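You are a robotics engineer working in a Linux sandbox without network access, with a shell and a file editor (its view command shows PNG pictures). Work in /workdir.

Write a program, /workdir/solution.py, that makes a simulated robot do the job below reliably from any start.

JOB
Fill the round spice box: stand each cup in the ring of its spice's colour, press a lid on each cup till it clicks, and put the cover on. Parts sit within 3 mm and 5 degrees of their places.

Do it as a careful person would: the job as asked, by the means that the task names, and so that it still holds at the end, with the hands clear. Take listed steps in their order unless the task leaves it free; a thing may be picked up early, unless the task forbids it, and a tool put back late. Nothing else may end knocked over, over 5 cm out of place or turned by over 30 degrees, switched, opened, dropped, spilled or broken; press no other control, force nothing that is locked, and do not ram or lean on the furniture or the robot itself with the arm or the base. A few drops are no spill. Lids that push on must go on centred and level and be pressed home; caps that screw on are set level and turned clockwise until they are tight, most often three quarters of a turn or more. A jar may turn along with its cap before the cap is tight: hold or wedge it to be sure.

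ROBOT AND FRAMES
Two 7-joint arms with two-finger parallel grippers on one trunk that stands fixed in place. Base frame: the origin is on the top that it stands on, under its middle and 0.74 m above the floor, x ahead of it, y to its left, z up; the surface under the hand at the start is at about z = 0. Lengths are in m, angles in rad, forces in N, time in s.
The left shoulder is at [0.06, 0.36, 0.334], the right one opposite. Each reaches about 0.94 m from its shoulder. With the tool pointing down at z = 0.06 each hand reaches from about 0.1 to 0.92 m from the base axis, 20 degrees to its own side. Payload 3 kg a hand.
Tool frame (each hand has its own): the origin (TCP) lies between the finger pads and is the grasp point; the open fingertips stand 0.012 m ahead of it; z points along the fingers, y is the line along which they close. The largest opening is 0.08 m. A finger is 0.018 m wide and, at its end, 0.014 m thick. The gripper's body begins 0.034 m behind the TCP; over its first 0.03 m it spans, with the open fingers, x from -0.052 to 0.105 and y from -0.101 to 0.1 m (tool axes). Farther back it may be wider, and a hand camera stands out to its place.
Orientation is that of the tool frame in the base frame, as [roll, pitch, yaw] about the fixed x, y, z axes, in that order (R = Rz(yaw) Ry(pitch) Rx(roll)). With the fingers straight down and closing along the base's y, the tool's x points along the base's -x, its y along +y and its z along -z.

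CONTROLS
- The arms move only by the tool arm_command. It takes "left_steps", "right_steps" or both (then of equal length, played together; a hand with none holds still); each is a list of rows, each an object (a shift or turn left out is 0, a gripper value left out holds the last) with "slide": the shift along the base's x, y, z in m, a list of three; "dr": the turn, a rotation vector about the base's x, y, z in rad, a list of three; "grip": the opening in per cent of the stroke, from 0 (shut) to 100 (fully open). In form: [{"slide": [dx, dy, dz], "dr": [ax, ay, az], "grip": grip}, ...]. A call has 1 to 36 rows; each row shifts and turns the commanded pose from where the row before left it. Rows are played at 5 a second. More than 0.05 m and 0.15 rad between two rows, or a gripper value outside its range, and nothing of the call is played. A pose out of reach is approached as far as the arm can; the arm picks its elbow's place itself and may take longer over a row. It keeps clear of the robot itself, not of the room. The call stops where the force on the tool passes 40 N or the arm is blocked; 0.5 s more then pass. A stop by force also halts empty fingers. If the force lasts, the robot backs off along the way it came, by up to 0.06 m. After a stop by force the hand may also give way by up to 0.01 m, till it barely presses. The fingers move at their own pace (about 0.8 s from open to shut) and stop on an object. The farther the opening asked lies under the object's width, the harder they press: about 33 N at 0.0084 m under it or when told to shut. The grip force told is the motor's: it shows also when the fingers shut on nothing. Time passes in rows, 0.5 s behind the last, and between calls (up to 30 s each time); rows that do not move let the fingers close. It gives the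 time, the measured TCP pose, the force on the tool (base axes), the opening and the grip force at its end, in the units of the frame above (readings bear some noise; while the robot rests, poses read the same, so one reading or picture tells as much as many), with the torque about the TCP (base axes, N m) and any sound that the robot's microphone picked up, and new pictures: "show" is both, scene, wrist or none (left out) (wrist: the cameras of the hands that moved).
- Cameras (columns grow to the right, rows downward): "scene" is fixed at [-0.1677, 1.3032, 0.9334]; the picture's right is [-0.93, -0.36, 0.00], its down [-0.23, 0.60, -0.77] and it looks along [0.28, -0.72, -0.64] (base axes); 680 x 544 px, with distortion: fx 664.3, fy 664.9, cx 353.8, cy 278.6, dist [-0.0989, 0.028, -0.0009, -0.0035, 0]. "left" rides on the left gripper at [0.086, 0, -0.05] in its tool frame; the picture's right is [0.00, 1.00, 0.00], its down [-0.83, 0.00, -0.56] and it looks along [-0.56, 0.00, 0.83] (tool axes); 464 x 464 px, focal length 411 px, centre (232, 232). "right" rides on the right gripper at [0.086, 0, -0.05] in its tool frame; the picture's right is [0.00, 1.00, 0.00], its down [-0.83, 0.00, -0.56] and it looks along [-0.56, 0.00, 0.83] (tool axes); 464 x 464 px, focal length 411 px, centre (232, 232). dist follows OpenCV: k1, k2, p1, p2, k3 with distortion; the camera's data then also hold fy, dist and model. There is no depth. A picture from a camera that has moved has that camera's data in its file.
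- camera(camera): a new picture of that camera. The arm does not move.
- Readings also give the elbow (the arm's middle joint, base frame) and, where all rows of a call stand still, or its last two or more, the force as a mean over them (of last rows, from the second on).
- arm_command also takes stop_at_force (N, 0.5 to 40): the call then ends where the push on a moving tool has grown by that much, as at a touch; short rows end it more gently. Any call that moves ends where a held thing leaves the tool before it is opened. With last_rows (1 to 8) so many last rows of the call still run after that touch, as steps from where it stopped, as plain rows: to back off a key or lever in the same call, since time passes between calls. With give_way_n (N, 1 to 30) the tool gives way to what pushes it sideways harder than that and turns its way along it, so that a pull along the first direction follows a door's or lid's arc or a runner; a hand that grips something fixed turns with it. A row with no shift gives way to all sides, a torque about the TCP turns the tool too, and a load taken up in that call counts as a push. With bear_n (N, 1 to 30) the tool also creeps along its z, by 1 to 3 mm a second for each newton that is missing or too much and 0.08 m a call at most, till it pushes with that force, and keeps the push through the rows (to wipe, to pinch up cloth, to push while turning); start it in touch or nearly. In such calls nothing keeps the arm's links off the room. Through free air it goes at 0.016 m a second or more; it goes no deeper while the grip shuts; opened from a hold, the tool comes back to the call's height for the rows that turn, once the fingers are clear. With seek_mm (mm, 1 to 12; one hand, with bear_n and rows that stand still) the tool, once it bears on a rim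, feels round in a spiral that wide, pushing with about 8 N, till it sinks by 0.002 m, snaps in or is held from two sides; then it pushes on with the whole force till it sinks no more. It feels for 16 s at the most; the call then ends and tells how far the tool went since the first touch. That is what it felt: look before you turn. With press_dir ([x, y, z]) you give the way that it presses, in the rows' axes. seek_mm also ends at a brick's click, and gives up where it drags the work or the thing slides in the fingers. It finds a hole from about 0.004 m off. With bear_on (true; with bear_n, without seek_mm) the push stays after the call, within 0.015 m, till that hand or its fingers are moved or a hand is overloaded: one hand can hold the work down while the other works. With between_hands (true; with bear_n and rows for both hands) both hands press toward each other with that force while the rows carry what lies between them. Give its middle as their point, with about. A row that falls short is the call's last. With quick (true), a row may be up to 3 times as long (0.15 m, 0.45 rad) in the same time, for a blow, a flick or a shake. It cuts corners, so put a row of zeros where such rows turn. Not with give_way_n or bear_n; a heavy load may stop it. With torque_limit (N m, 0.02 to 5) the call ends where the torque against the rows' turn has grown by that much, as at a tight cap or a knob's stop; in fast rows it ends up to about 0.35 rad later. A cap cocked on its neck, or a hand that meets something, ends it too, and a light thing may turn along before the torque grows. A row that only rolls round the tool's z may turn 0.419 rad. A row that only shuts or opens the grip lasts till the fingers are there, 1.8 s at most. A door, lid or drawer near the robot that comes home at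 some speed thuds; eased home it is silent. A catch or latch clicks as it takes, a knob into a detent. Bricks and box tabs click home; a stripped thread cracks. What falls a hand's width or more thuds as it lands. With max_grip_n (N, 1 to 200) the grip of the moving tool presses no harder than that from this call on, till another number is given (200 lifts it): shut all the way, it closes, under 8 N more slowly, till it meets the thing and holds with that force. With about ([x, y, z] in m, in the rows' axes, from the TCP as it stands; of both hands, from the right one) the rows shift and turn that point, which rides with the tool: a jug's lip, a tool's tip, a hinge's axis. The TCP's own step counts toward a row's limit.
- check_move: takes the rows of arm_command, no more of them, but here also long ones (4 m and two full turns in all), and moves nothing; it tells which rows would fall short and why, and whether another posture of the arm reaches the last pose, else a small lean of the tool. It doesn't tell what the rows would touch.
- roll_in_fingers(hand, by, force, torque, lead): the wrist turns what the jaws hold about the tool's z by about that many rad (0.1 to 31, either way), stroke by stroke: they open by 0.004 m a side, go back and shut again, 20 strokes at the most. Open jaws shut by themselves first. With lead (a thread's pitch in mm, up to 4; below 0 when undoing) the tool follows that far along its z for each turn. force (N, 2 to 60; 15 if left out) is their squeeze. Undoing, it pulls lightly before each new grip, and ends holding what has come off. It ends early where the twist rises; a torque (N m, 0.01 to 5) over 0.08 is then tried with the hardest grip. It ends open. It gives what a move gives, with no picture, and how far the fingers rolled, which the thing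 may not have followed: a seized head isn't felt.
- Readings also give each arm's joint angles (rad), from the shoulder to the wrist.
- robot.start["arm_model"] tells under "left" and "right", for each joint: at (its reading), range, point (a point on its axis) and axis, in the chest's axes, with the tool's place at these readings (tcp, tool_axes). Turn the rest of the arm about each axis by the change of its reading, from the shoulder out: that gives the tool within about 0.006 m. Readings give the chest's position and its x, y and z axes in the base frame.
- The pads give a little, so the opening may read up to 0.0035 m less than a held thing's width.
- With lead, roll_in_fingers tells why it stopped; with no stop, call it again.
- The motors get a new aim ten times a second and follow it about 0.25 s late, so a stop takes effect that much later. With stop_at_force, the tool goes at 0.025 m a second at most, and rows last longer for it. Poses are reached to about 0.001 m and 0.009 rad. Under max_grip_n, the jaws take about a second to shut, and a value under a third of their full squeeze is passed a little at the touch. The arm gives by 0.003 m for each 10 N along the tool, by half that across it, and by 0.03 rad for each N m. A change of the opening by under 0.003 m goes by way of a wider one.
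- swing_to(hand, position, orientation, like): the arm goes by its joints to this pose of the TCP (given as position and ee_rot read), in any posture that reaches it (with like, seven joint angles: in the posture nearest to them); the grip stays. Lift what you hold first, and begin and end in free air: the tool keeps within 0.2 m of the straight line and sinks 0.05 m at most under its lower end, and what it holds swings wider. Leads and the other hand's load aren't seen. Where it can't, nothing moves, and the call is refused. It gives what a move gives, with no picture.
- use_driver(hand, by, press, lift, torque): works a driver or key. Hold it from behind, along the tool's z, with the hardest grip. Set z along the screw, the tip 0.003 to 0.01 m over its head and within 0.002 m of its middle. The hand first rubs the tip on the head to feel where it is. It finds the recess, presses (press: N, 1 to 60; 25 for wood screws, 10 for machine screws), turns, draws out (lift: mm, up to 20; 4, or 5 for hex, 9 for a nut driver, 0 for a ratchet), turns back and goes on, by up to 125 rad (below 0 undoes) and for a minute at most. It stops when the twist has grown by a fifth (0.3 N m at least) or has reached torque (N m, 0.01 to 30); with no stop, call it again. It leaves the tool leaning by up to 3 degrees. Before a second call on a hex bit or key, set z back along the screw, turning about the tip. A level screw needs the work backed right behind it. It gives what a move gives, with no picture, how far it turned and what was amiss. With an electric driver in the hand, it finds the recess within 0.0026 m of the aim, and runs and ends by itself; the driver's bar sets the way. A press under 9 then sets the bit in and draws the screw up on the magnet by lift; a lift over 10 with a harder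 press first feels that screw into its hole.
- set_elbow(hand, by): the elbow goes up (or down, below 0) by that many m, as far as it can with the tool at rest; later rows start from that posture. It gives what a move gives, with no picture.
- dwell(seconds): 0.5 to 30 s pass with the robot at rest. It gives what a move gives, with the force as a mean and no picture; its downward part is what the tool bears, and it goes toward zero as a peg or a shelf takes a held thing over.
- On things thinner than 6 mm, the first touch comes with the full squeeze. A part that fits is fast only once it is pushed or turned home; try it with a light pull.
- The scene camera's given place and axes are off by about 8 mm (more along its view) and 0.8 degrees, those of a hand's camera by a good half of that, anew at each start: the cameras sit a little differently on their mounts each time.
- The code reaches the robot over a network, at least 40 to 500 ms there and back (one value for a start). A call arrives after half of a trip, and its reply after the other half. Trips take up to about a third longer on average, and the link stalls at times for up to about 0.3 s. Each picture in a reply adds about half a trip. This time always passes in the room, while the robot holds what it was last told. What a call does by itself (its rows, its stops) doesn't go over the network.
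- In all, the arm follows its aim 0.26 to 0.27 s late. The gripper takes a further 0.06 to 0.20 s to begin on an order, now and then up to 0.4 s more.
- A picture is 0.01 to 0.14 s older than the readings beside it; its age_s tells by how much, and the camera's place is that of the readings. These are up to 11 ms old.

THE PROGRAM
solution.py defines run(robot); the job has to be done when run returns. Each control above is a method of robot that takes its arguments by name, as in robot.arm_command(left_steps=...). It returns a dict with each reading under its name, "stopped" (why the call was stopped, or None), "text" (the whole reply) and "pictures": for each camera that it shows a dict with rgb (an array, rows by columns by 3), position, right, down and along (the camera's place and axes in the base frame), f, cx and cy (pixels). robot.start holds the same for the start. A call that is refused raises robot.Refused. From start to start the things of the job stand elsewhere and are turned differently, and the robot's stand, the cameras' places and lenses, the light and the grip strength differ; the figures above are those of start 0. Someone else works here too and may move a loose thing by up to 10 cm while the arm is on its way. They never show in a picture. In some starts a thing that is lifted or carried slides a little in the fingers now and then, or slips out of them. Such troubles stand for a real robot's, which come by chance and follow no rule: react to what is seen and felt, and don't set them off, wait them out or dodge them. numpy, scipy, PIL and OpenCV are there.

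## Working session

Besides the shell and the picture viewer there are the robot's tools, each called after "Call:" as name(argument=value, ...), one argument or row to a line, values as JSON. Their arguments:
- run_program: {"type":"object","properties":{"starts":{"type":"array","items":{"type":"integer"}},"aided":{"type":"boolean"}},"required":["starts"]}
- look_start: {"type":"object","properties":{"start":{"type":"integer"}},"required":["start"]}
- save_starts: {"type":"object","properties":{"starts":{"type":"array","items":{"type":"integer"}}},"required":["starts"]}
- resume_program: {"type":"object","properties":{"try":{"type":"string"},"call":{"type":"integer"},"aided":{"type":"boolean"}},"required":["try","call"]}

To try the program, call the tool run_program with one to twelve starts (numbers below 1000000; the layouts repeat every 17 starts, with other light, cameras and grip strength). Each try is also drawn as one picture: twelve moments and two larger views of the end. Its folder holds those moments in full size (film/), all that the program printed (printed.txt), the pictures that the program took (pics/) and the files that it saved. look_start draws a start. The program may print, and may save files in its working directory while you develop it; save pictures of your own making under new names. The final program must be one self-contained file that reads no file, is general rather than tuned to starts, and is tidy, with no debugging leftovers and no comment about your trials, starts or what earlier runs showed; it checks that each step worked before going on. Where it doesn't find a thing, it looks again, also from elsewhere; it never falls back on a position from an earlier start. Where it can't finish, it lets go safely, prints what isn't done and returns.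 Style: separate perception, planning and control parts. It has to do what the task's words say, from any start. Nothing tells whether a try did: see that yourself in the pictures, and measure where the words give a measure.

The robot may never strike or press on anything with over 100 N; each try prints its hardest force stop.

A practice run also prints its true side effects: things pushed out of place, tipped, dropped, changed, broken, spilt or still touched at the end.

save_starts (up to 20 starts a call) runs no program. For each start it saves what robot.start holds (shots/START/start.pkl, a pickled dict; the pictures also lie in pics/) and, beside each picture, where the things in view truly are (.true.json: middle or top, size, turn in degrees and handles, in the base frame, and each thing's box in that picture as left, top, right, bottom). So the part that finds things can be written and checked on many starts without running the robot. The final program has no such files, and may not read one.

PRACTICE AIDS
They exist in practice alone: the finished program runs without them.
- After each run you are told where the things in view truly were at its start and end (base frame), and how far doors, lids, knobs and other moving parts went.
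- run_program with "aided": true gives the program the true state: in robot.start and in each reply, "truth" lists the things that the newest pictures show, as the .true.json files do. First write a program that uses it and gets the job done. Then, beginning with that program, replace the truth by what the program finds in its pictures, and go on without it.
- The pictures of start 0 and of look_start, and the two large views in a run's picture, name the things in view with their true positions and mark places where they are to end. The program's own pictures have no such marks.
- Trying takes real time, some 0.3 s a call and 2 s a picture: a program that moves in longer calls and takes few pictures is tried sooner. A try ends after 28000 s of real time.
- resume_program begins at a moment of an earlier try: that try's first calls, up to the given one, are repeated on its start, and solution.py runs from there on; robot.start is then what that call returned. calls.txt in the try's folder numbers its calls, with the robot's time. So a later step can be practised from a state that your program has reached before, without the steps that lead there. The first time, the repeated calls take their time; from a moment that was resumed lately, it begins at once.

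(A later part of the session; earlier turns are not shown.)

View /workdir/dev/m0.png

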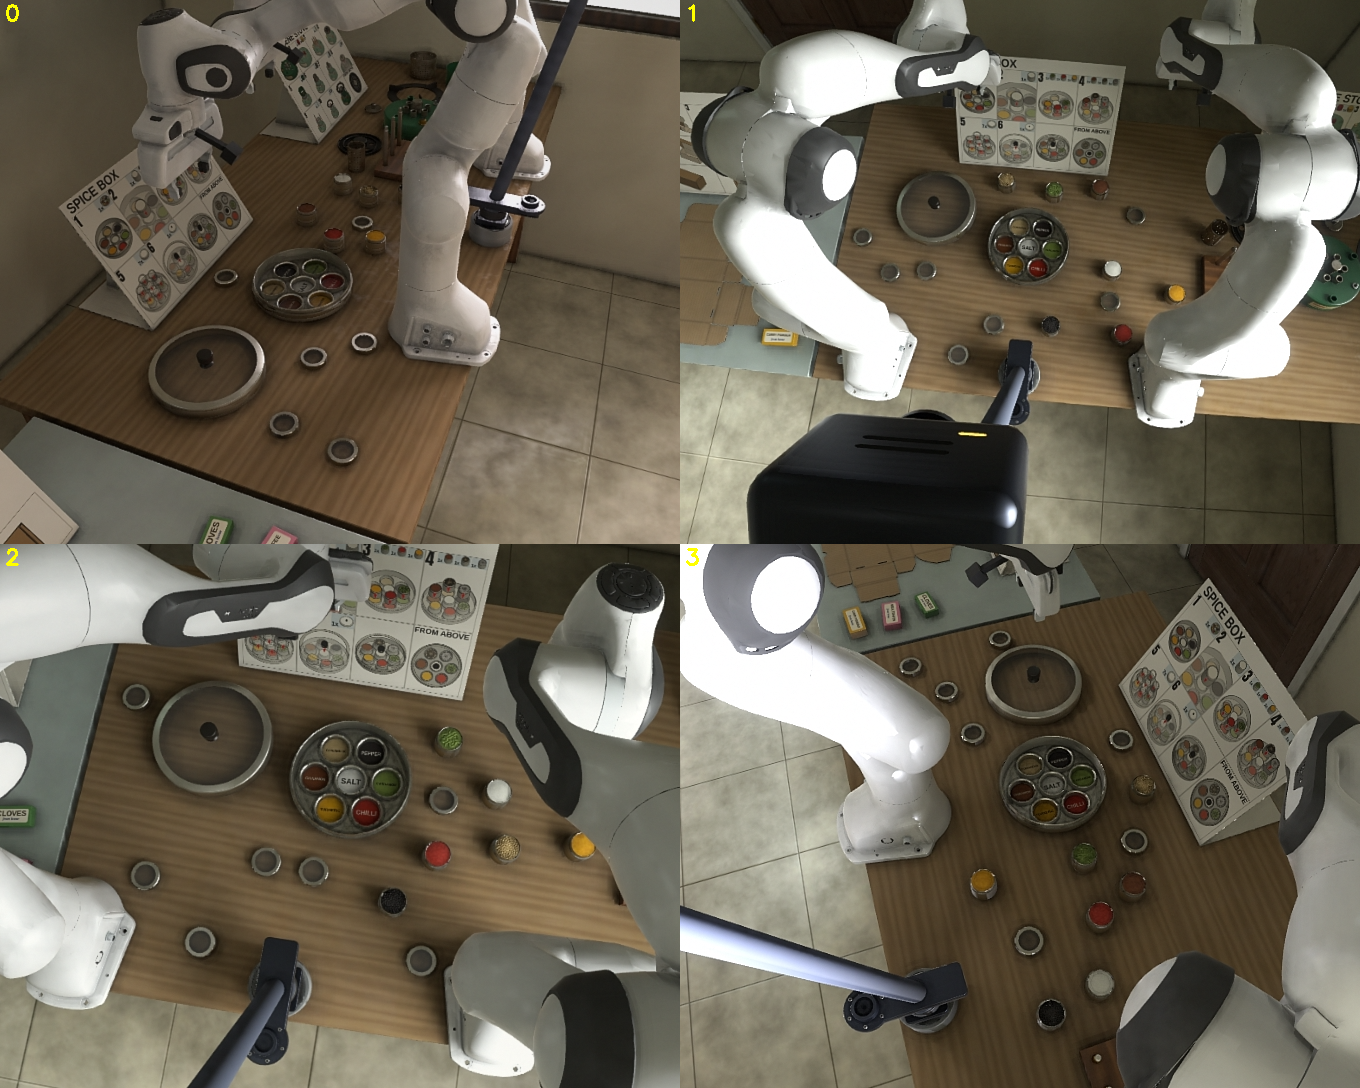

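View /workdir/dev/m4.png

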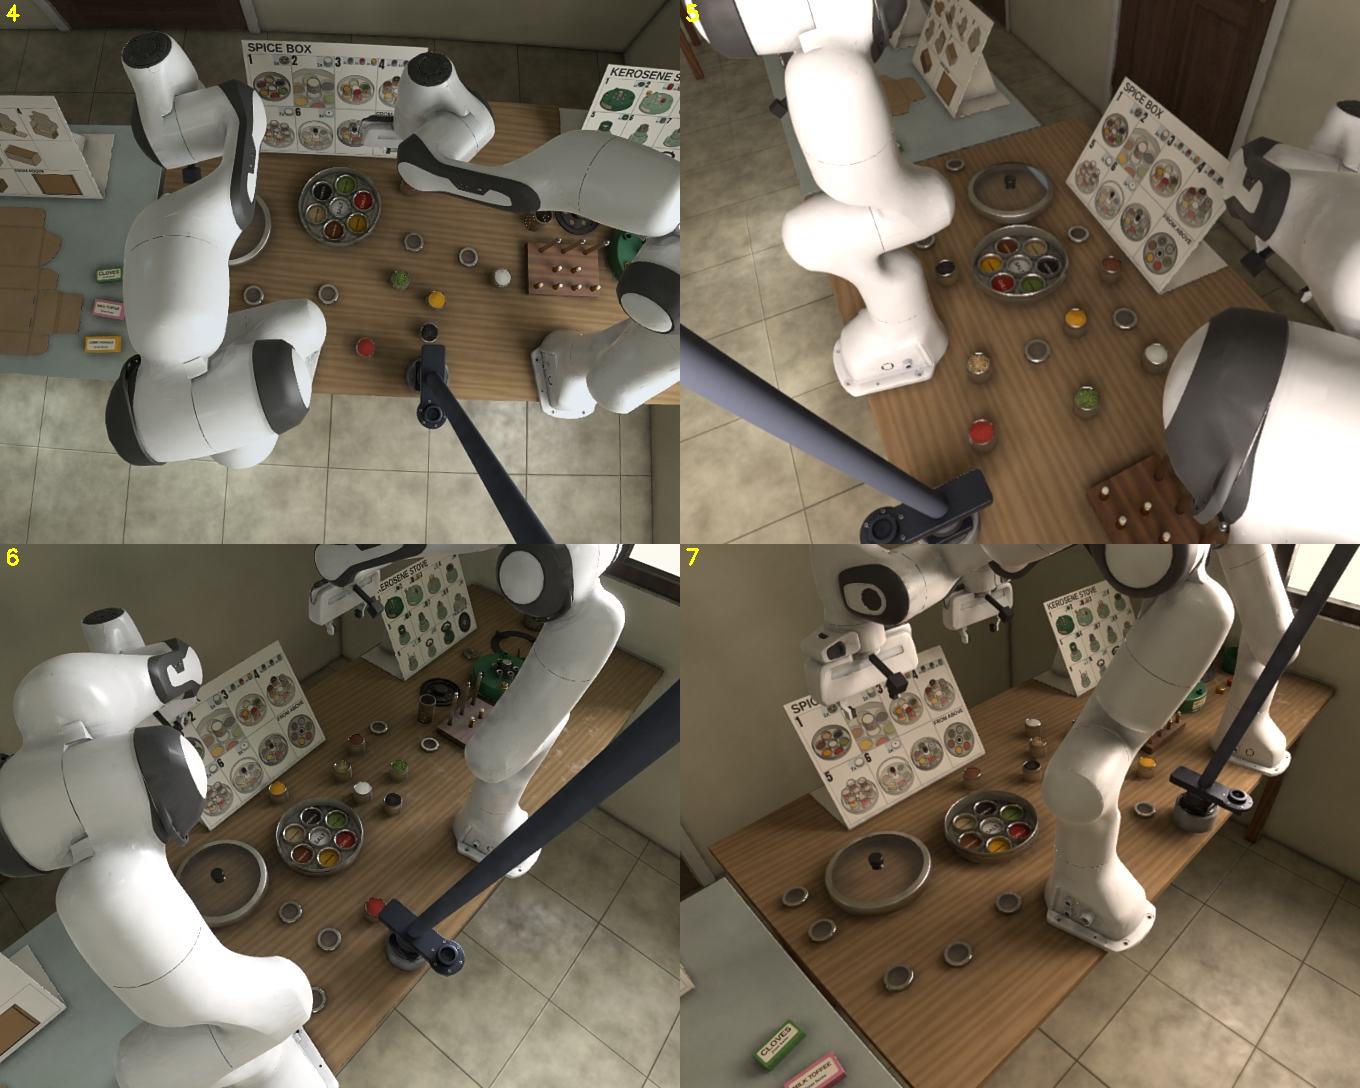

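View /workdir/dev/m8.png

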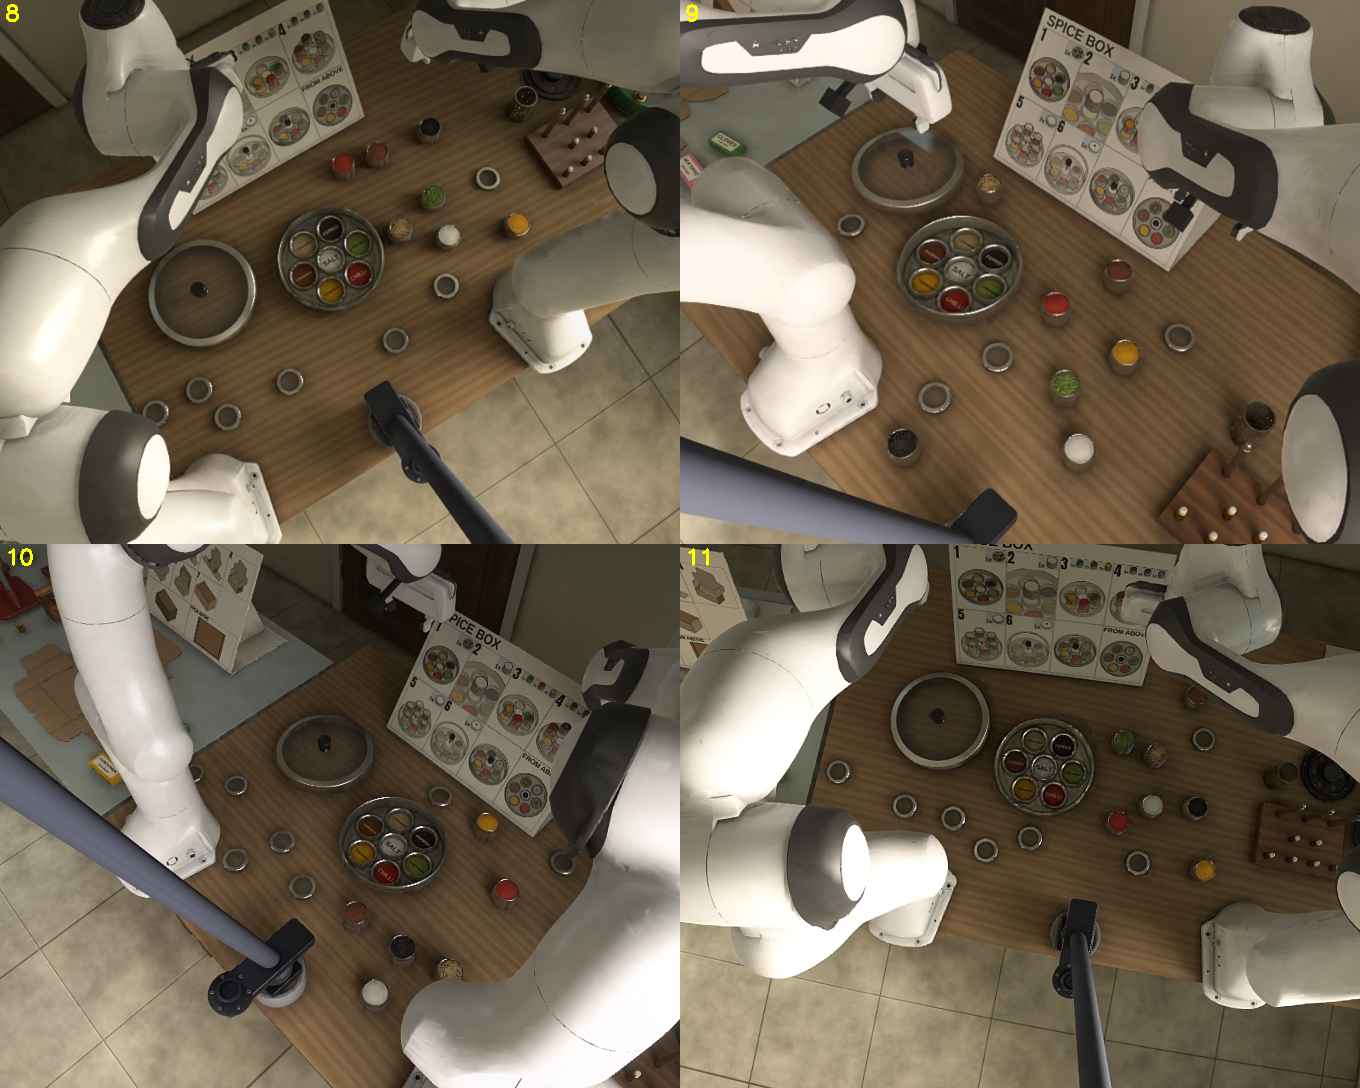

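View /workdir/dev/m12.png

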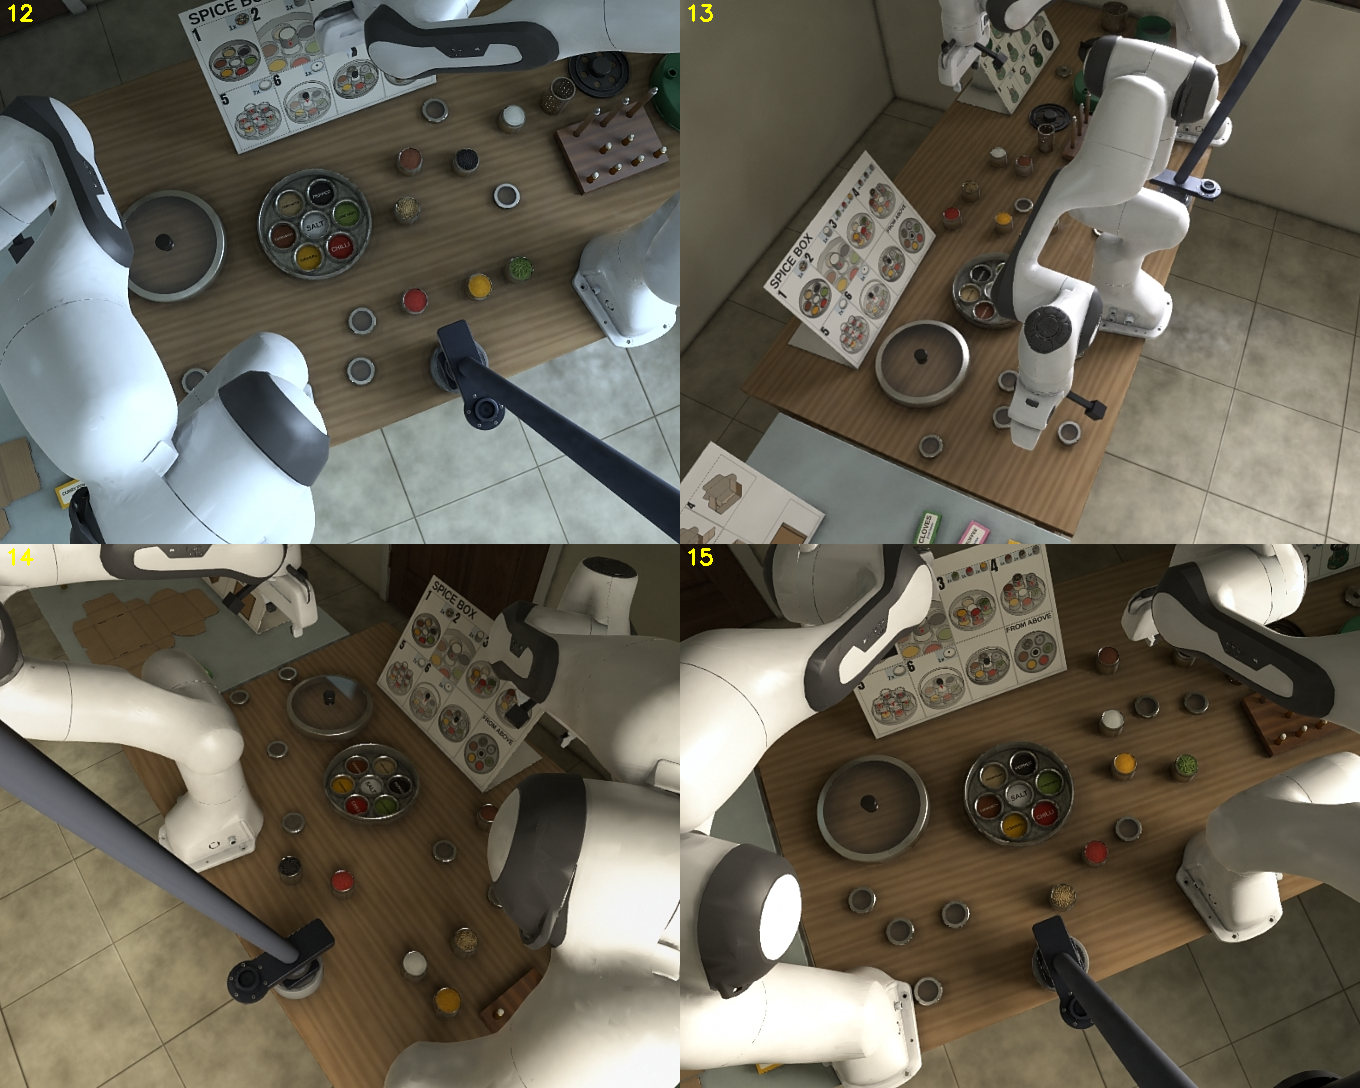

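```bash
cd /workdir; cat > dev/base.py <<'E'
import numpy as np, pickle, time, os
from scipy.spatial.transform import Rotation as Rot
def R_of(rpy): return Rot.from_euler('xyz', rpy).as_matrix()
def down(yaw, pitch=0.0):
    # yaw 0: tool x along -X ; pitch>0 swings camera axis toward vertical
    R0=np.diag([-1.,1,-1])
    return Rot.from_euler('z',yaw).as_matrix()@R0@Rot.from_euler('y',pitch).as_matrix()
class B:
    def __init__(s,robot):
        s.r=robot; s.last=robot.start; s.n=0
    def pose(s,h): return np.array(s.last[h+'_position']), R_of(s.last[h+'_ee_rot'])
    def rows(s,h,p,R,step=0.045,rs=0.14,grip=None):
        p0,R0=s.pose(h)
        d=np.array(p)-p0; w=Rot.from_matrix(R@R0.T).as_rotvec()
        n=max(1,int(np.ceil(max(np.linalg.norm(d)/step,np.linalg.norm(w)/rs))))
        row={'slide':(d/n).tolist(),'dr':(w/n).tolist()}
        if grip is not None: row['grip']=grip
        return [row]*n
    def go(s,h,p,R=None,step=0.045,grip=None,**k):
        if R is None: R=s.pose(h)[1]
        rows=s.rows(h,p,R,step,grip=grip)
        while rows:
            s.last=s.r.arm_command(**{h+'_steps':rows[:36]},**k); rows=rows[36:]
            if s.last['stopped']: print('STOP',s.last['stopped']); break
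        return s.last
    def cmd(s,h,rows,**k):
        s.last=s.r.arm_command(**{h+'_steps':rows},**k); return s.last
    def snap(s,h,name):
        r=s.r.camera(camera=h); 
        pickle.dump(r,open(name+'.pkl','wb')); return r
    def look(s,h,target,dist,yaw,pitch,name):
        R=down(yaw,pitch)
        cam=np.array(target)-dist*(R@np.array([-0.5614,0,0.8275]))
        p=cam-R@np.array([0.086,0,-0.05])
        s.go(h,p,R); print(name,p,s.last[h+'_position'],s.last[h+'_joint angles'])
        return s.snap(h,name)
E
cat dev/base.py - > solution.py <<'E'
def run(robot):
    b=B(robot)
    print(os.getcwd(), os.listdir('.'))
    print(robot.start['truth'])
    b.go('left',[0.45,0.04,0.33])
    b.go('right',[0.45,-0.4,0.33])
    print(b.last['text'])
    r=b.look('left',[0.66,-0.04,0.133],0.42,0,-0.3,'leaf')
    print(r.keys(), r['text'])
    b.look('left',[0.63,0.07,0.133],0.28,0,-0.3,'leaf1')
    b.look('left',[0.63,-0.15,0.133],0.28,0,-0.3,'leaf2')
    b.look('left',[0.367,-0.062,0.0],0.27,0,0.59,'box')
    b.look('left',[0.367,-0.062,0.0],0.22,0,0.0,'box2')
    b.look('left',[0.41,0.195,0.02],0.27,0,0.0,'cover')
    b.look('left',[0.202,0.061,0.0],0.13,-1.0,0.0,'lid')
    b.go('left',[0.3,0.2,0.3],down(0))
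    b.look('right',[0.377,-0.319,0.02],0.15,0,0.0,'cup')
    b.look('right',[0.33,-0.3,0.02],0.4,0,0.3,'cups')
E
```

```text
(no output)
```

Call:
run_program(
  starts=[2],
  aided=true,
)

```text
start 2: the program ran to its end; ended at 22 s after 21 calls; force stops 0; side effects: none; picture: runs/002_start2/film.png
truly, at the start (base frame, m): round spice box middle [0.367, -0.062, 0.018], turned -86.0 degrees; salt cup middle [0.377, -0.319, 0.02], turned 112.0 degrees; turmeric cup middle [0.304, -0.473, 0.02], turned -118.0 degrees; chilli cup middle [0.253, -0.227, 0.02], turned -108.0 degrees; cardamom cup middle [0.46, -0.224, 0.02], turned 55.0 degrees; pepper cup middle [0.163, -0.163, 0.02], turned 45.0 degrees; coriander cup middle [0.281, -0.343, 0.02], turned 4.0 degrees; cinnamon cup middle [0.474, -0.432, 0.02], turned 141.0 degrees; box cover middle [0.41, 0.195, 0.028], turned 84.0 degrees; cup lid middle [0.355, -0.229, 0.006], turned 24.0 degrees; cup lid middle [0.074, -0.224, 0.006], turned 38.0 degrees; cup lid middle [0.202, 0.061, 0.006], turned 115.0 degrees; cup lid middle [0.198, -0.022, 0.006], turned -145.0 degrees; cup lid middle [0.47, 0.355, 0.006], turned 178.0 degrees; cup lid middle [0.051, 0.148, 0.006], turned 49.0 degrees; cup lid middle [0.148, 0.264, 0.006], turned 161.0 degrees
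truly, at the end (base frame, m): round spice box middle [0.367, -0.062, 0.018], turned -86.0 degrees; salt cup middle [0.377, -0.319, 0.02], turned 112.0 degrees; turmeric cup middle [0.304, -0.473, 0.02], turned -118.0 degrees; chilli cup middle [0.253, -0.227, 0.02], turned -108.0 degrees; cardamom cup middle [0.46, -0.224, 0.02], turned 55.0 degrees; pepper cup middle [0.163, -0.163, 0.02], turned 45.0 degrees; coriander cup middle [0.281, -0.343, 0.02], turned 4.0 degrees; cinnamon cup middle [0.474, -0.432, 0.02], turned 141.0 degrees; box cover middle [0.41, 0.195, 0.028], turned 84.0 degrees; cup lid middle [0.355, -0.229, 0.006], turned 24.0 degrees; cup lid middle [0.074, -0.224, 0.006], turned 38.0 degrees; cup lid middle [0.202, 0.061, 0.006], turned 115.0 degrees; cup lid middle [0.198, -0.022, 0.006], turned -145.0 degrees; cup lid middle [0.051, 0.148, 0.006], turned 49.0 degrees; cup lid middle [0.148, 0.264, 0.006], turned 161.0 degrees; steel post middle [0.33, -0.59, 0.072], turned 90.0 degrees
12], 'yaw': 115.0, 'tilt': 0, 'foot_top_z': [0.0, 0.012]}, {'name': 'cup lid', 'centre': [0.198, -0.022, 0.006], 'size': [0.05, 0.05, 0.012], 'yaw': -145.0, 'tilt': 0, 'foot_top_z': [0.0, 0.012]}, {'name': 'cup lid', 'centre': [0.47, 0.355, 0.006], 'size': [0.05, 0.05, 0.012], 'yaw': 178.0, 'tilt': 0, 'foot_top_z': [0.0, 0.012]}, {'name': 'cup lid', 'centre': [0.051, 0.148, 0.006], 'size': [0.05, 0.05, 0.012], 'yaw': 49.0, 'tilt': 0, 'foot_top_z': [0.0, 0.012]}, {'name': 'cup lid', 'centre': [0.148, 0.264, 0.006], 'size': [0.05, 0.05, 0.012], 'yaw': 161.0, 'tilt': 0, 'foot_top_z': [0.0, 0.012]}]
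time_s: 2.6
left_position: [0.4503, 0.0393, 0.3305]
left_ee_rot: [3.141, 0.0, -3.141]
left_wrist_force: [-0.4, -0.2, 0.1]
left_wrist_torque: [0.03, 0.0, 0.01]
left_opening: 0.0802
left_finger_force: 0.0
left_joint angles: [0.534, -0.124, 0.15, 2.217, 0.021, 1.049, 0.672]
left_elbow: [0.0924, 0.3281, 0.6581]
right_position: [0.4491, -0.4005, 0.3308]
right_ee_rot: [3.14, 0.002, -3.139]
right_wrist_force: [-0.4, -0.1, -0.9]
right_wrist_torque: [0.03, -0.03, 0.01]
right_opening: 0.0799
right_finger_force: 0.1
right_joint angles: [-0.049, -0.482, -0.052, 2.56, -0.024, 1.061, -0.084]
right_elbow: [-0.0152, -0.3607, 0.6526]
right joints allow a turn about the tool's z of: [3.142, -4.363]
chest position: [0.0, 0.0, 0.3342]
chest axes: [[1.0, 0.0, 0.0], [0.0, 1.0, 0.0], [0.0, 0.0, 1.0]]
leaf [ 0.42897002 -0.04        0.37299499] [0.4279, -0.0398, 0.3739] [0.579, -0.145, 0.297, 2.18, -0.237, 0.92, 1.002]
dict_keys(['stopped', 'text', 'taken', 'truth', 'pictures']) taken
leaf1 [0.50829166 0.07       0.28554597] [0.5084, 0.0715, 0.2843] [0.45, -0.084, 0.147, 2.375, -0.264, 0.616, 0.792]
leaf2 [ 0.50829166 -0.15        0.28554597] [0.5089, -0.1516, 0.2864] [0.654, 0.363, 0.271, 1.766, -0.438, 0.878, 1.162]
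box [ 0.40899548 -0.062       0.18059093] [0.4084, -0.0615, 0.1798] [0.365, 0.466, 0.428, 1.876, 0.236, 1.272, 0.668]
box2 [ 0.329492 -0.062     0.13205 ] [0.3304, -0.0617, 0.1329] [0.621, 0.22, 0.367, 2.393, -0.157, 0.553, 1.124]
cover [0.344422 0.195    0.193425] [0.3433, 0.1954, 0.193] [0.433, -0.44, 0.112, 2.927, 0.08, 0.649, 0.466]
lid [0.20903366 0.05004573 0.057575  ] [0.2091, 0.0491, 0.0571] [0.81, 0.154, 0.236, 2.864, -0.302, 0.134, 0.339]
cup [ 0.37879  -0.319     0.094125] [0.3792, -0.3193, 0.0945] [0.047, -0.065, 0.087, 2.965, 0.019, 0.243, 0.115]
cups [ 0.28066975 -0.3         0.32939683] [0.281, -0.3009, 0.3283] [0.127, -0.864, 0.07, 2.773, 0.101, 1.524, 0.145]
```

```bash
cd /workdir; ls -R runs/002_start2 | head -80; head -c 600 runs/002_start2/printed.txt; cat runs/002_start2/calls.txt | cut -c1-200
```

```text
runs/002_start2:
box.pkl
box2.pkl
calls.txt
cover.pkl
cup.pkl
cups.pkl
film
film.png
leaf.pkl
leaf1.pkl
leaf2.pkl
lid.pkl
pics
printed.txt
solution.py

runs/002_start2/film:
00_0s.png
01_0s.png
02_5s.png
03_5s.png
04_5s.png
05_11s.png
06_11s.png
07_18s.png
08_18s.png
09_18s.png
10_22s.png
11_22s.png

runs/002_start2/pics:
000_left.json
000_left.png
000_right.json
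000_right.png
000_scene.json
000_scene.png
004_left.json
004_left.png
007_left.json
007_left.png
009_left.json
009_left.png
011_left.json
011_left.png
014_left.json
014_left.png
016_left.json
016_left.png
018_left.json
018_left.png
022_right.json
022_right.png
024_right.json
024_right.png
/workdir/runs/002_start2 ['.link', 'solution.py', 'printed.txt', 'pics']
[{'name': 'round spice box', 'centre': [0.367, -0.062, 0.018], 'size': [0.215, 0.215, 0.035], 'yaw': -86.0, 'tilt': 0, 'foot_top_z': [0.0, 0.035]}, {'name': 'salt cup', 'centre': [0.377, -0.319, 0.02], 'size': [0.048, 0.048, 0.04], 'yaw': 112.0, 'tilt': 0, 'foot_top_z': [0.0, 0.04]}, {'name': 'turmeric cup', 'centre': [0.304, -0.473, 0.02], 'size': [0.048, 0.048, 0.04], 'yaw': -118.0, 'tilt': 0, 'foot_top_z': [0.0, 0.04]}, {'name': 'chilli cup', 'centre': [0.253, -0.227, 0.02], 'size': [0.048, 0.048, 0.04], 'yaw': -108.0,1 1.6 s arm_command
2 2.6 s arm_command
3 3.8 s arm_command
4 3.9 s camera
5 5.4 s arm_command
6 5.5 s camera
7 7.3 s arm_command
8 7.4 s camera
9 9.5 s arm_command
10 9.6 s camera
11 11.2 s arm_command
12 11.3 s camera
13 13.2 s arm_command
14 13.3 s camera
15 15.5 s arm_command
16 15.6 s camera
17 17.9 s arm_command
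18 19.7 s arm_command
19 19.8 s camera
20 21.6 s arm_command
21 21.7 s camera
```

```bash
cd /workdir; cat > dev/tile.py <<'E'
import sys,cv2,numpy as np
out=sys.argv[1]; cols=int(sys.argv[2]); sc=float(sys.argv[3]); fs=sys.argv[4:]
ims=[]
for f in fs:
    im=cv2.imread(f); im=cv2.resize(im,None,fx=sc,fy=sc,interpolation=cv2.INTER_CUBIC if sc>1 else cv2.INTER_AREA)
    cv2.putText(im,f.split('/')[-1][:-4],(4,14),0,0.45,(0,255,255),1); ims.append(im)
H=max(i.shape[0] for i in ims); W=max(i.shape[1] for i in ims)
rows=(len(ims)+cols-1)//cols
m=np.zeros((rows*H,cols*W,3),np.uint8)
for k,i in enumerate(ims): m[k//cols*H:k//cols*H+i.shape[0],k%cols*W:k%cols*W+i.shape[1]]=i
cv2.imwrite(out,m)
E
P=runs/002_start2/pics; python3 dev/tile.py dev/a.png 2 1.6 $P/007_left.png $P/009_left.png; python3 dev/tile.py dev/b.png 3 1.2 $P/011_left.png $P/014_left.png $P/016_left.png $P/018_left.png $P/022_right.png $P/024_right.png
```

```text
(no output)
```

View /workdir/dev/a.png

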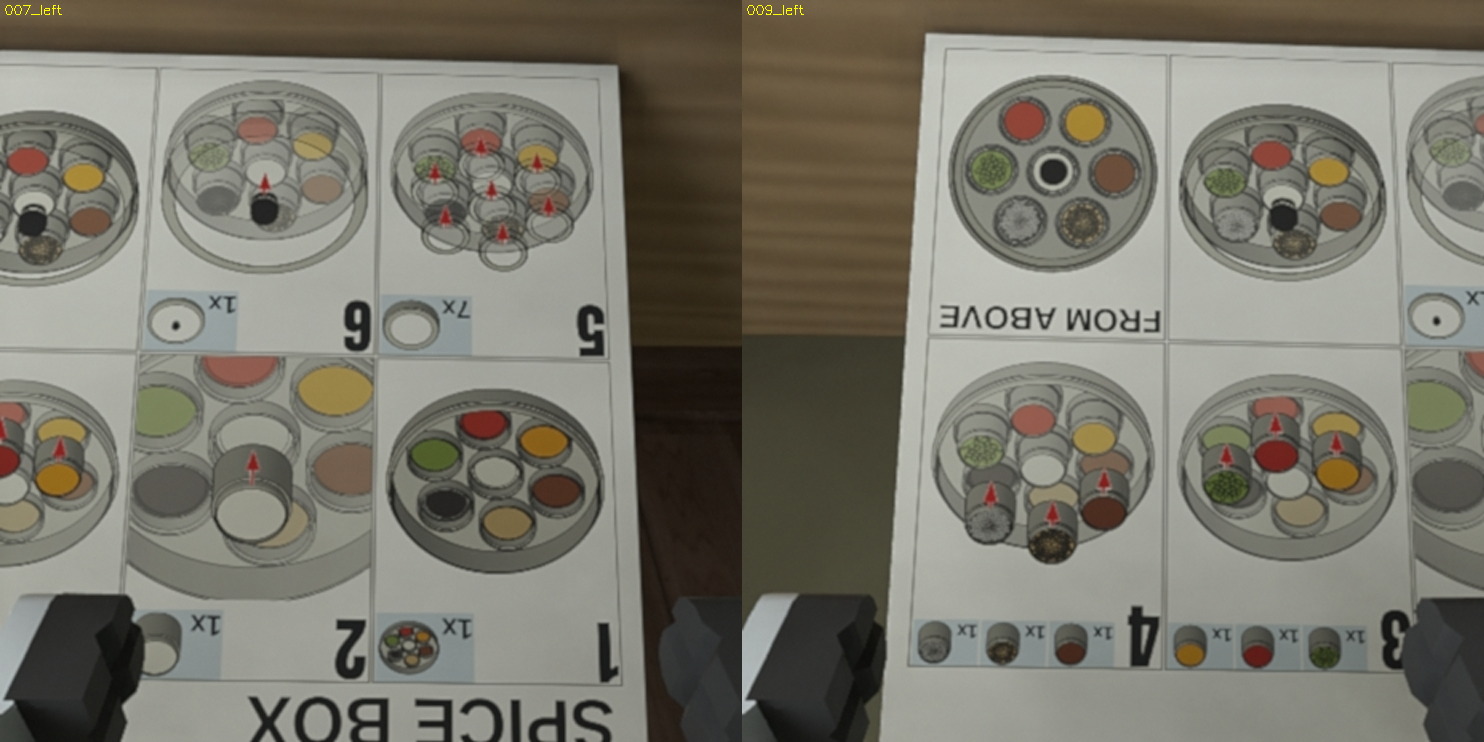

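View /workdir/dev/b.png

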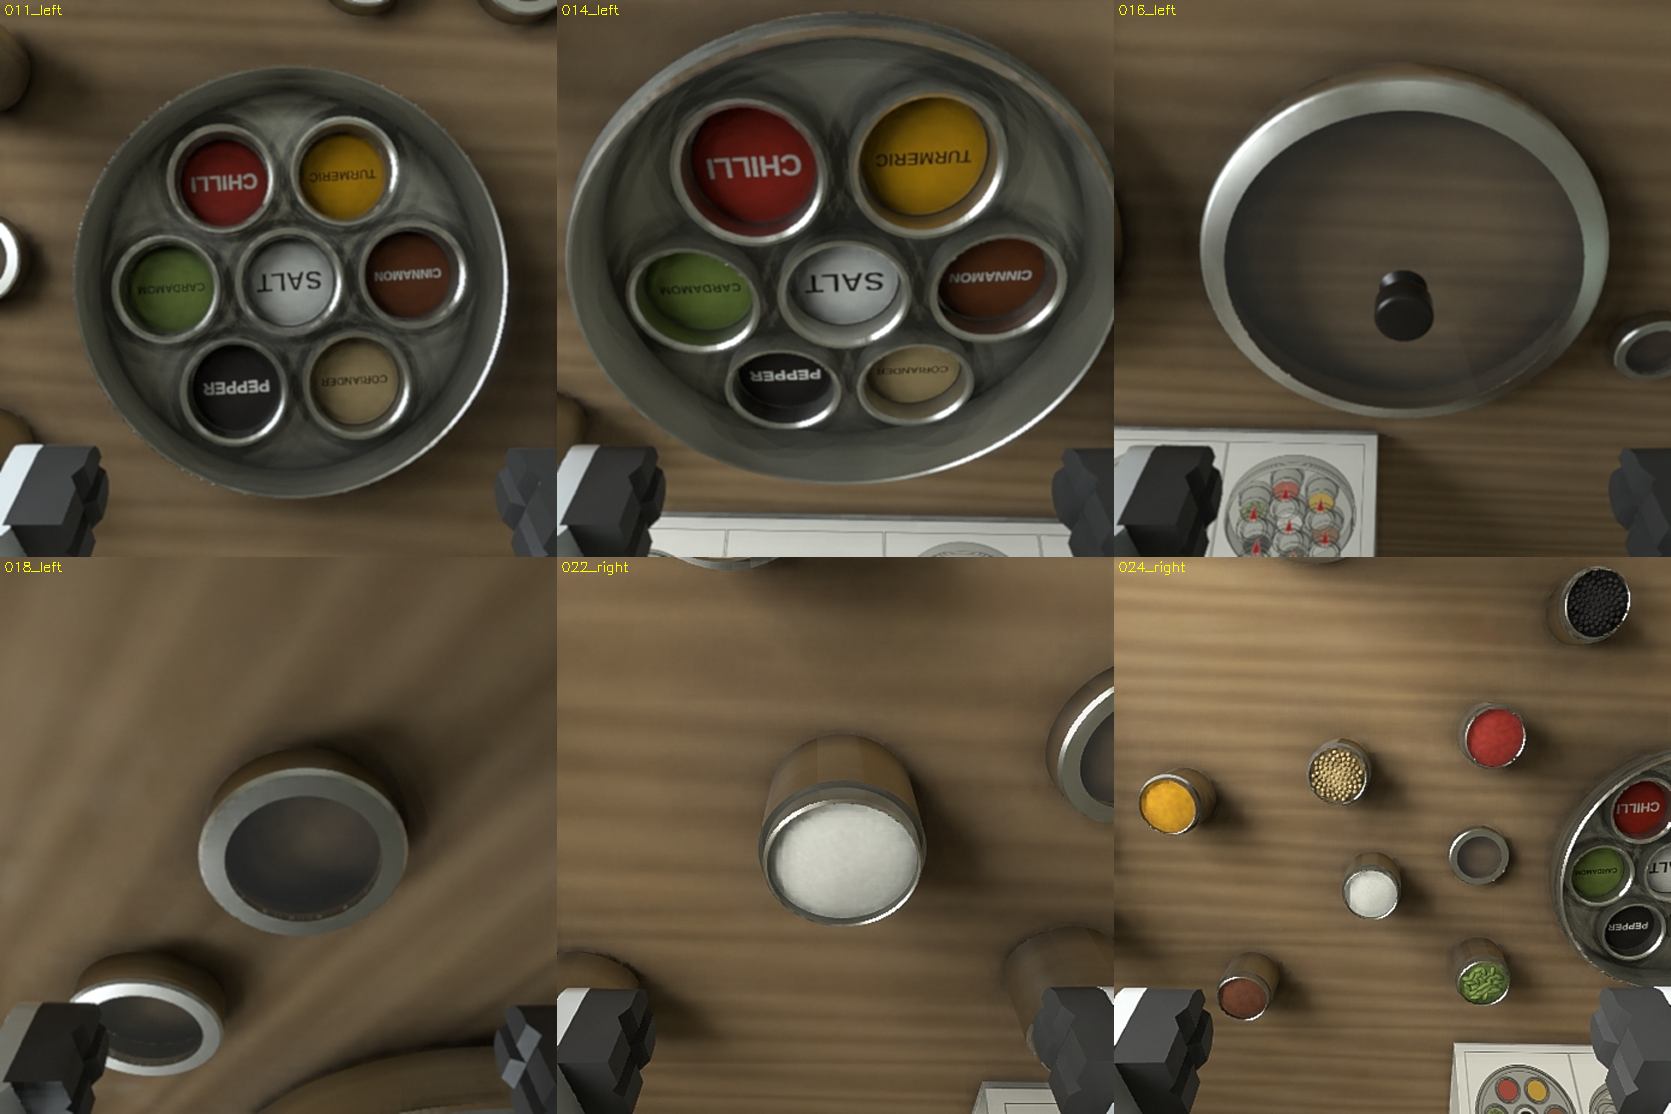

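```bash
cd /workdir; cat dev/base.py - > solution.py <<'E'
def run(robot):
    b=B(robot)
    b.go('left',[0.42,0.36,0.25],down(0))
    b.go('right',[0.42,-0.36,0.25],down(0))
    def chk(h,p,yaw,pitch=0):
        p0,R0=b.pose(h); R=down(yaw,pitch)
        up=np.array([p[0],p[1],0.10])
        rows=[{'slide':[0,0,0],'dr':[0,0,yaw]},{'slide':(up-p0).tolist(),'dr':Rot.from_matrix(R@down(yaw).T).as_rotvec().tolist()},{'slide':[0,0,p[2]-0.10]}]
        t=time.time()
        r=robot.check_move(**{h+'_steps':rows})
        print(h,p,yaw,pitch,'%.2fs'%(time.time()-t),{k:v for k,v in r.items() if k not in('truth','pictures')})
    for p in ([0.153,0.452,0.014],[0.181,0.483,0.03],[0.26,0.36,0.014],[0.30,0.36,0.014],[0.34,0.36,0.014]):
        for yaw in (0.78,2.35,-0.78,-2.35):
            chk('left',p,yaw)
    for p in ([0.148,0.264,0.014],[0.042,0.237,0.014],[0.063,0.155,0.03],[0.105,0,0.03]):
        for yaw in (0,1.57,3.1,-1.57):
            chk('right',p,yaw)
E
```

```text
(no output)
```

Call:
run_program(
  starts=[2],
)

```text
start 2: the program ran to its end; ended at 6 s after 38 calls; force stops 0; side effects: none; picture: runs/003_start2/film.png
truly, at the start (base frame, m): round spice box middle [0.367, -0.062, 0.018], turned -86.0 degrees; salt cup middle [0.377, -0.319, 0.02], turned 112.0 degrees; turmeric cup middle [0.304, -0.473, 0.02], turned -118.0 degrees; chilli cup middle [0.253, -0.227, 0.02], turned -108.0 degrees; cardamom cup middle [0.46, -0.224, 0.02], turned 55.0 degrees; pepper cup middle [0.163, -0.163, 0.02], turned 45.0 degrees; coriander cup middle [0.281, -0.343, 0.02], turned 4.0 degrees; cinnamon cup middle [0.474, -0.432, 0.02], turned 141.0 degrees; box cover middle [0.41, 0.195, 0.028], turned 84.0 degrees; cup lid middle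 [0.355, -0.229, 0.006], turned 24.0 degrees; cup lid middle [0.074, -0.224, 0.006], turned 38.0 degrees; cup lid middle [0.202, 0.061, 0.006], turned 115.0 degrees; cup lid middle [0.198, -0.022, 0.006], turned -145.0 degrees; cup lid middle [0.47, 0.355, 0.006], turned 178.0 degrees; cup lid middle [0.051, 0.148, 0.006], turned 49.0 degrees; cup lid middle [0.148, 0.264, 0.006], turned 161.0 degrees
truly, at the end (base frame, m): round spice box middle [0.367, -0.062, 0.018], turned -86.0 degrees; salt cup middle [0.377, -0.319, 0.02], turned 112.0 degrees; turmeric cup middle [0.304, -0.473, 0.02], turned -118.0 degrees; chilli cup middle [0.253, -0.227, 0.02], turned -108.0 degrees; cardamom cup middle [0.46, -0.224, 0.02], turned 55.0 degrees; pepper cup middle [0.163, -0.163, 0.02], turned 45.0 degrees; coriander cup middle [0.281, -0.343, 0.02], turned 4.0 degrees; cinnamon cup middle [0.474, -0.432, 0.02], turned 141.0 degrees; box cover middle [0.41, 0.195, 0.028], turned 84.0 degrees; cup lid middle [0.355, -0.229, 0.006], turned 24.0 degrees; cup lid middle [0.074, -0.224, 0.006], turned 38.0 degrees; cup lid middle [0.202, 0.061, 0.006], turned 115.0 degrees; cup lid middle [0.198, -0.022, 0.006], turned -145.0 degrees; cup lid middle [0.47, 0.355, 0.006], turned 178.0 degrees; cup lid middle [0.051, 0.148, 0.006], turned 49.0 degrees; cup lid middle [0.148, 0.264, 0.006], turned 161.0 degrees
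 0 0.31s {'stopped': None, 'text': 'every row is in reach', 'every row is in reach': ''}
right [0.063, 0.155, 0.03] 3.1 0 1.08s {'stopped': None, 'text': 'every row is in reach', 'every row is in reach': ''}
right [0.063, 0.155, 0.03] -1.57 0 0.84s {'stopped': None, 'text': "right hand would fall short: row 2, 3 (row 2: the arm would meet the robot's body; short by 0.195 m and 0.0 rad; no clear posture reaches the last pose from here; it does with the tool turned by [0.192, 0.192, 0.0] rad about the base axes)", 'right hand would fall short': "row 2, 3 (row 2: the arm would meet the robot's body; short by 0.195 m and 0.0 rad; no clear posture reaches the last pose from here; it does with the tool turned by [0.192, 0.192, 0.0] rad about the base axes)"}
right [0.105, 0, 0.03] 0 0 0.66s {'stopped': None, 'text': "right hand would fall short: row 2, 3 (row 2: the arm would meet the robot's body; short by 0.013 m and 0.0 rad; no clear posture reaches the last pose from here; it does with the tool turned by [0.0, 0.262, 0.0] rad about the base axes)", 'right hand would fall short': "row 2, 3 (row 2: the arm would meet the robot's body; short by 0.013 m and 0.0 rad; no clear posture reaches the last pose from here; it does with the tool turned by [0.0, 0.262, 0.0] rad about the base axes)"}
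right [0.105, 0, 0.03] 1.57 0 1.07s {'stopped': None, 'text': "right hand would fall short: row 2, 3 (row 2: the arm would meet the robot's body; short by 0.007 m and 0.0 rad; no clear posture reaches the last pose from here)", 'right hand would fall short': "row 2, 3 (row 2: the arm would meet the robot's body; short by 0.007 m and 0.0 rad; no clear posture reaches the last pose from here)"}
right [0.105, 0, 0.03] 3.1 0 1.35s {'stopped': None, 'text': 'right hand would fall short: row 3 (row 3: joint 1 at its end (1 is at the shoulder); short by 0.068 m and 0.0 rad; another posture of the arm reaches the last pose)', 'right hand would fall short': 'row 3 (row 3: joint 1 at its end (1 is at the shoulder); short by 0.068 m and 0.0 rad; another posture of the arm reaches the last pose)'}
right [0.105, 0, 0.03] -1.57 0 0.99s {'stopped': None, 'text': "right hand would fall short: row 2, 3 (row 2: the arm would meet the robot's body; short by 0.064 m and 0.0 rad; no clear posture reaches the last pose from here)", 'right hand would fall short': "row 2, 3 (row 2: the arm would meet the robot's body; short by 0.064 m and 0.0 rad; no clear posture reaches the last pose from here)"}
```

```bash
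cd /workdir; sed -E "s/, '(left|right) hand would fall short':.*//; s/, 'every row.*//; s/\{'stopped': None, 'text': //" runs/003_start2/printed.txt
```

```text
left [0.153, 0.452, 0.014] 0.78 0 0.49s "left hand would fall short: row 2, 3 (row 2: the arm would meet the robot's body; short by 0.199 m and 0.0 rad; no clear posture reaches the last pose from here)"
left [0.153, 0.452, 0.014] 2.35 0 1.00s "left hand would fall short: row 2, 3 (row 2: the arm would meet the robot's body; short by 0.202 m and 0.0 rad; no clear posture reaches the last pose from here)"
left [0.153, 0.452, 0.014] -0.78 0 0.60s "left hand would fall short: row 2, 3 (row 2: the arm would meet the robot's body; short by 0.199 m and 0.0 rad; no clear posture reaches the last pose from here)"
left [0.153, 0.452, 0.014] -2.35 0 0.65s "left hand would fall short: row 2, 3 (row 2: the arm would meet the robot's body; short by 0.199 m and 0.0 rad; no clear posture reaches the last pose from here; it does with the tool turned by [-0.524, 0.0, 0.0] rad about the base axes)"
left [0.181, 0.483, 0.03] 0.78 0 0.49s "left hand would fall short: row 2, 3 (row 2: the arm would meet the robot's body; short by 0.179 m and 0.0 rad; no clear posture reaches the last pose from here; it does with the tool turned by [-0.524, 0.0, 0.0] rad about the base axes)"
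left [0.181, 0.483, 0.03] 2.35 0 0.74s "left hand would fall short: row 2, 3 (row 2: the arm would meet the robot's body; short by 0.176 m and 0.0 rad; no clear posture reaches the last pose from here; it does with the tool turned by [-0.524, 0.0, 0.0] rad about the base axes)"
left [0.181, 0.483, 0.03] -0.78 0 0.60s "left hand would fall short: row 2, 3 (row 2: the arm would meet the robot's body; short by 0.179 m and 0.0 rad; no clear posture reaches the last pose from here; it does with the tool turned by [-0.367, 0.367, 0.0] rad about the base axes)"
left [0.181, 0.483, 0.03] -2.35 0 0.90s "left hand would fall short: row 2, 3 (row 2: the arm would meet the robot's body; short by 0.179 m and 0.0 rad; another posture of the arm reaches the last pose)"
left [0.26, 0.36, 0.014] 0.78 0 0.44s "left hand would fall short: row 2, 3 (row 2: the arm would meet the robot's body; short by 0.099 m and 0.0 rad; another posture of the arm reaches the last pose)"
left [0.26, 0.36, 0.014] 2.35 0 0.73s "left hand would fall short: row 2, 3 (row 2: the arm would meet the robot's body; short by 0.092 m and 0.0 rad; another posture of the arm reaches the last pose)"
left [0.26, 0.36, 0.014] -0.78 0 0.45s "left hand would fall short: row 2, 3 (row 2: the arm would meet the robot's body; short by 0.099 m and 0.0 rad; another posture of the arm reaches the last pose)"
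left [0.26, 0.36, 0.014] -2.35 0 0.65s "left hand would fall short: row 2, 3 (row 2: the arm would meet the robot's body; short by 0.099 m and 0.0 rad; another posture of the arm reaches the last pose)"
left [0.3, 0.36, 0.014] 0.78 0 0.42s "left hand would fall short: row 2, 3 (row 2: the arm would meet the robot's body; short by 0.06 m and 0.0 rad; another posture of the arm reaches the last pose)"
left [0.3, 0.36, 0.014] 2.35 0 0.77s "left hand would fall short: row 2, 3 (row 2: the arm would meet the robot's body; short by 0.042 m and 0.0 rad; another posture of the arm reaches the last pose)"
left [0.3, 0.36, 0.014] -0.78 0 0.53s "left hand would fall short: row 2, 3 (row 2: the arm would meet the robot's body; short by 0.06 m and 0.0 rad; another posture of the arm reaches the last pose)"
left [0.3, 0.36, 0.014] -2.35 0 0.65s "left hand would fall short: row 2, 3 (row 2: the arm would meet the robot's body; short by 0.06 m and 0.0 rad; another posture of the arm reaches the last pose)"
left [0.34, 0.36, 0.014] 0.78 0 0.47s 'every row is in reach'
left [0.34, 0.36, 0.014] 2.35 0 0.65s 'every row is in reach'
left [0.34, 0.36, 0.014] -0.78 0 0.47s 'every row is in reach'
left [0.34, 0.36, 0.014] -2.35 0 0.74s 'left hand would fall short: row 3 (row 3: joint 4 at its end (1 is at the shoulder); short by 0.051 m and 0.0 rad; another posture of the arm reaches the last pose)'
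right [0.148, 0.264, 0.014] 0 0 0.95s "right hand would fall short: row 2, 3 (row 2: the arm would meet the robot's body; short by 0.052 m and 0.0 rad; no clear posture reaches the last pose from here)"
right [0.148, 0.264, 0.014] 1.57 0 1.24s "right hand would fall short: row 2, 3 (row 2: the arm would meet the robot's body; short by 0.028 m and 0.0 rad; no clear posture reaches the last pose from here)"
right [0.148, 0.264, 0.014] 3.1 0 1.45s "right hand would fall short: row 2, 3 (row 2: the arm would meet the robot's body; short by 0.048 m and 0.0 rad; no clear posture reaches the last pose from here)"
right [0.148, 0.264, 0.014] -1.57 0 0.84s "right hand would fall short: row 2, 3 (row 2: the arm would meet the robot's body; short by 0.196 m and 0.0 rad; no clear posture reaches the last pose from here)"
right [0.042, 0.237, 0.014] 0 0 1.33s 'right hand would fall short: row 2, 3 (row 2: the arm would meet the other arm; short by 0.083 m and 0.0 rad; no clear posture reaches the last pose from here)'
right [0.042, 0.237, 0.014] 1.57 0 1.11s 'right hand would fall short: row 2, 3 (row 2: the arm would meet the other arm; short by 0.074 m and 0.0 rad; no clear posture reaches the last pose from here)'
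right [0.042, 0.237, 0.014] 3.1 0 1.62s 'right hand would fall short: row 2, 3 (row 2: the arm would meet the other arm; short by 0.083 m and 0.0 rad; no clear posture reaches the last pose from here)'
right [0.042, 0.237, 0.014] -1.57 0 1.20s "right hand would fall short: row 2, 3 (row 2: the arm would meet the robot's body; short by 0.271 m and 0.0 rad; no clear posture reaches the last pose from here)"
right [0.063, 0.155, 0.03] 0 0 0.77s "right hand would fall short: row 3 (row 3: the arm would meet the robot's body; short by 0.054 m and 0.0 rad; no clear posture reaches the last pose from here; it does with the tool turned by [0.0, 0.262, 0.0] rad about the base axes)"
right [0.063, 0.155, 0.03] 1.57 0 0.31s 'every row is in reach'
right [0.063, 0.155, 0.03] 3.1 0 1.08s 'every row is in reach'
right [0.063, 0.155, 0.03] -1.57 0 0.84s "right hand would fall short: row 2, 3 (row 2: the arm would meet the robot's body; short by 0.195 m and 0.0 rad; no clear posture reaches the last pose from here; it does with the tool turned by [0.192, 0.192, 0.0] rad about the base axes)"
right [0.105, 0, 0.03] 0 0 0.66s "right hand would fall short: row 2, 3 (row 2: the arm would meet the robot's body; short by 0.013 m and 0.0 rad; no clear posture reaches the last pose from here; it does with the tool turned by [0.0, 0.262, 0.0] rad about the base axes)"
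right [0.105, 0, 0.03] 1.57 0 1.07s "right hand would fall short: row 2, 3 (row 2: the arm would meet the robot's body; short by 0.007 m and 0.0 rad; no clear posture reaches the last pose from here)"
right [0.105, 0, 0.03] 3.1 0 1.35s 'right hand would fall short: row 3 (row 3: joint 1 at its end (1 is at the shoulder); short by 0.068 m and 0.0 rad; another posture of the arm reaches the last pose)'
right [0.105, 0, 0.03] -1.57 0 0.99s "right hand would fall short: row 2, 3 (row 2: the arm would meet the robot's body; short by 0.064 m and 0.0 rad; no clear posture reaches the last pose from here)"
```

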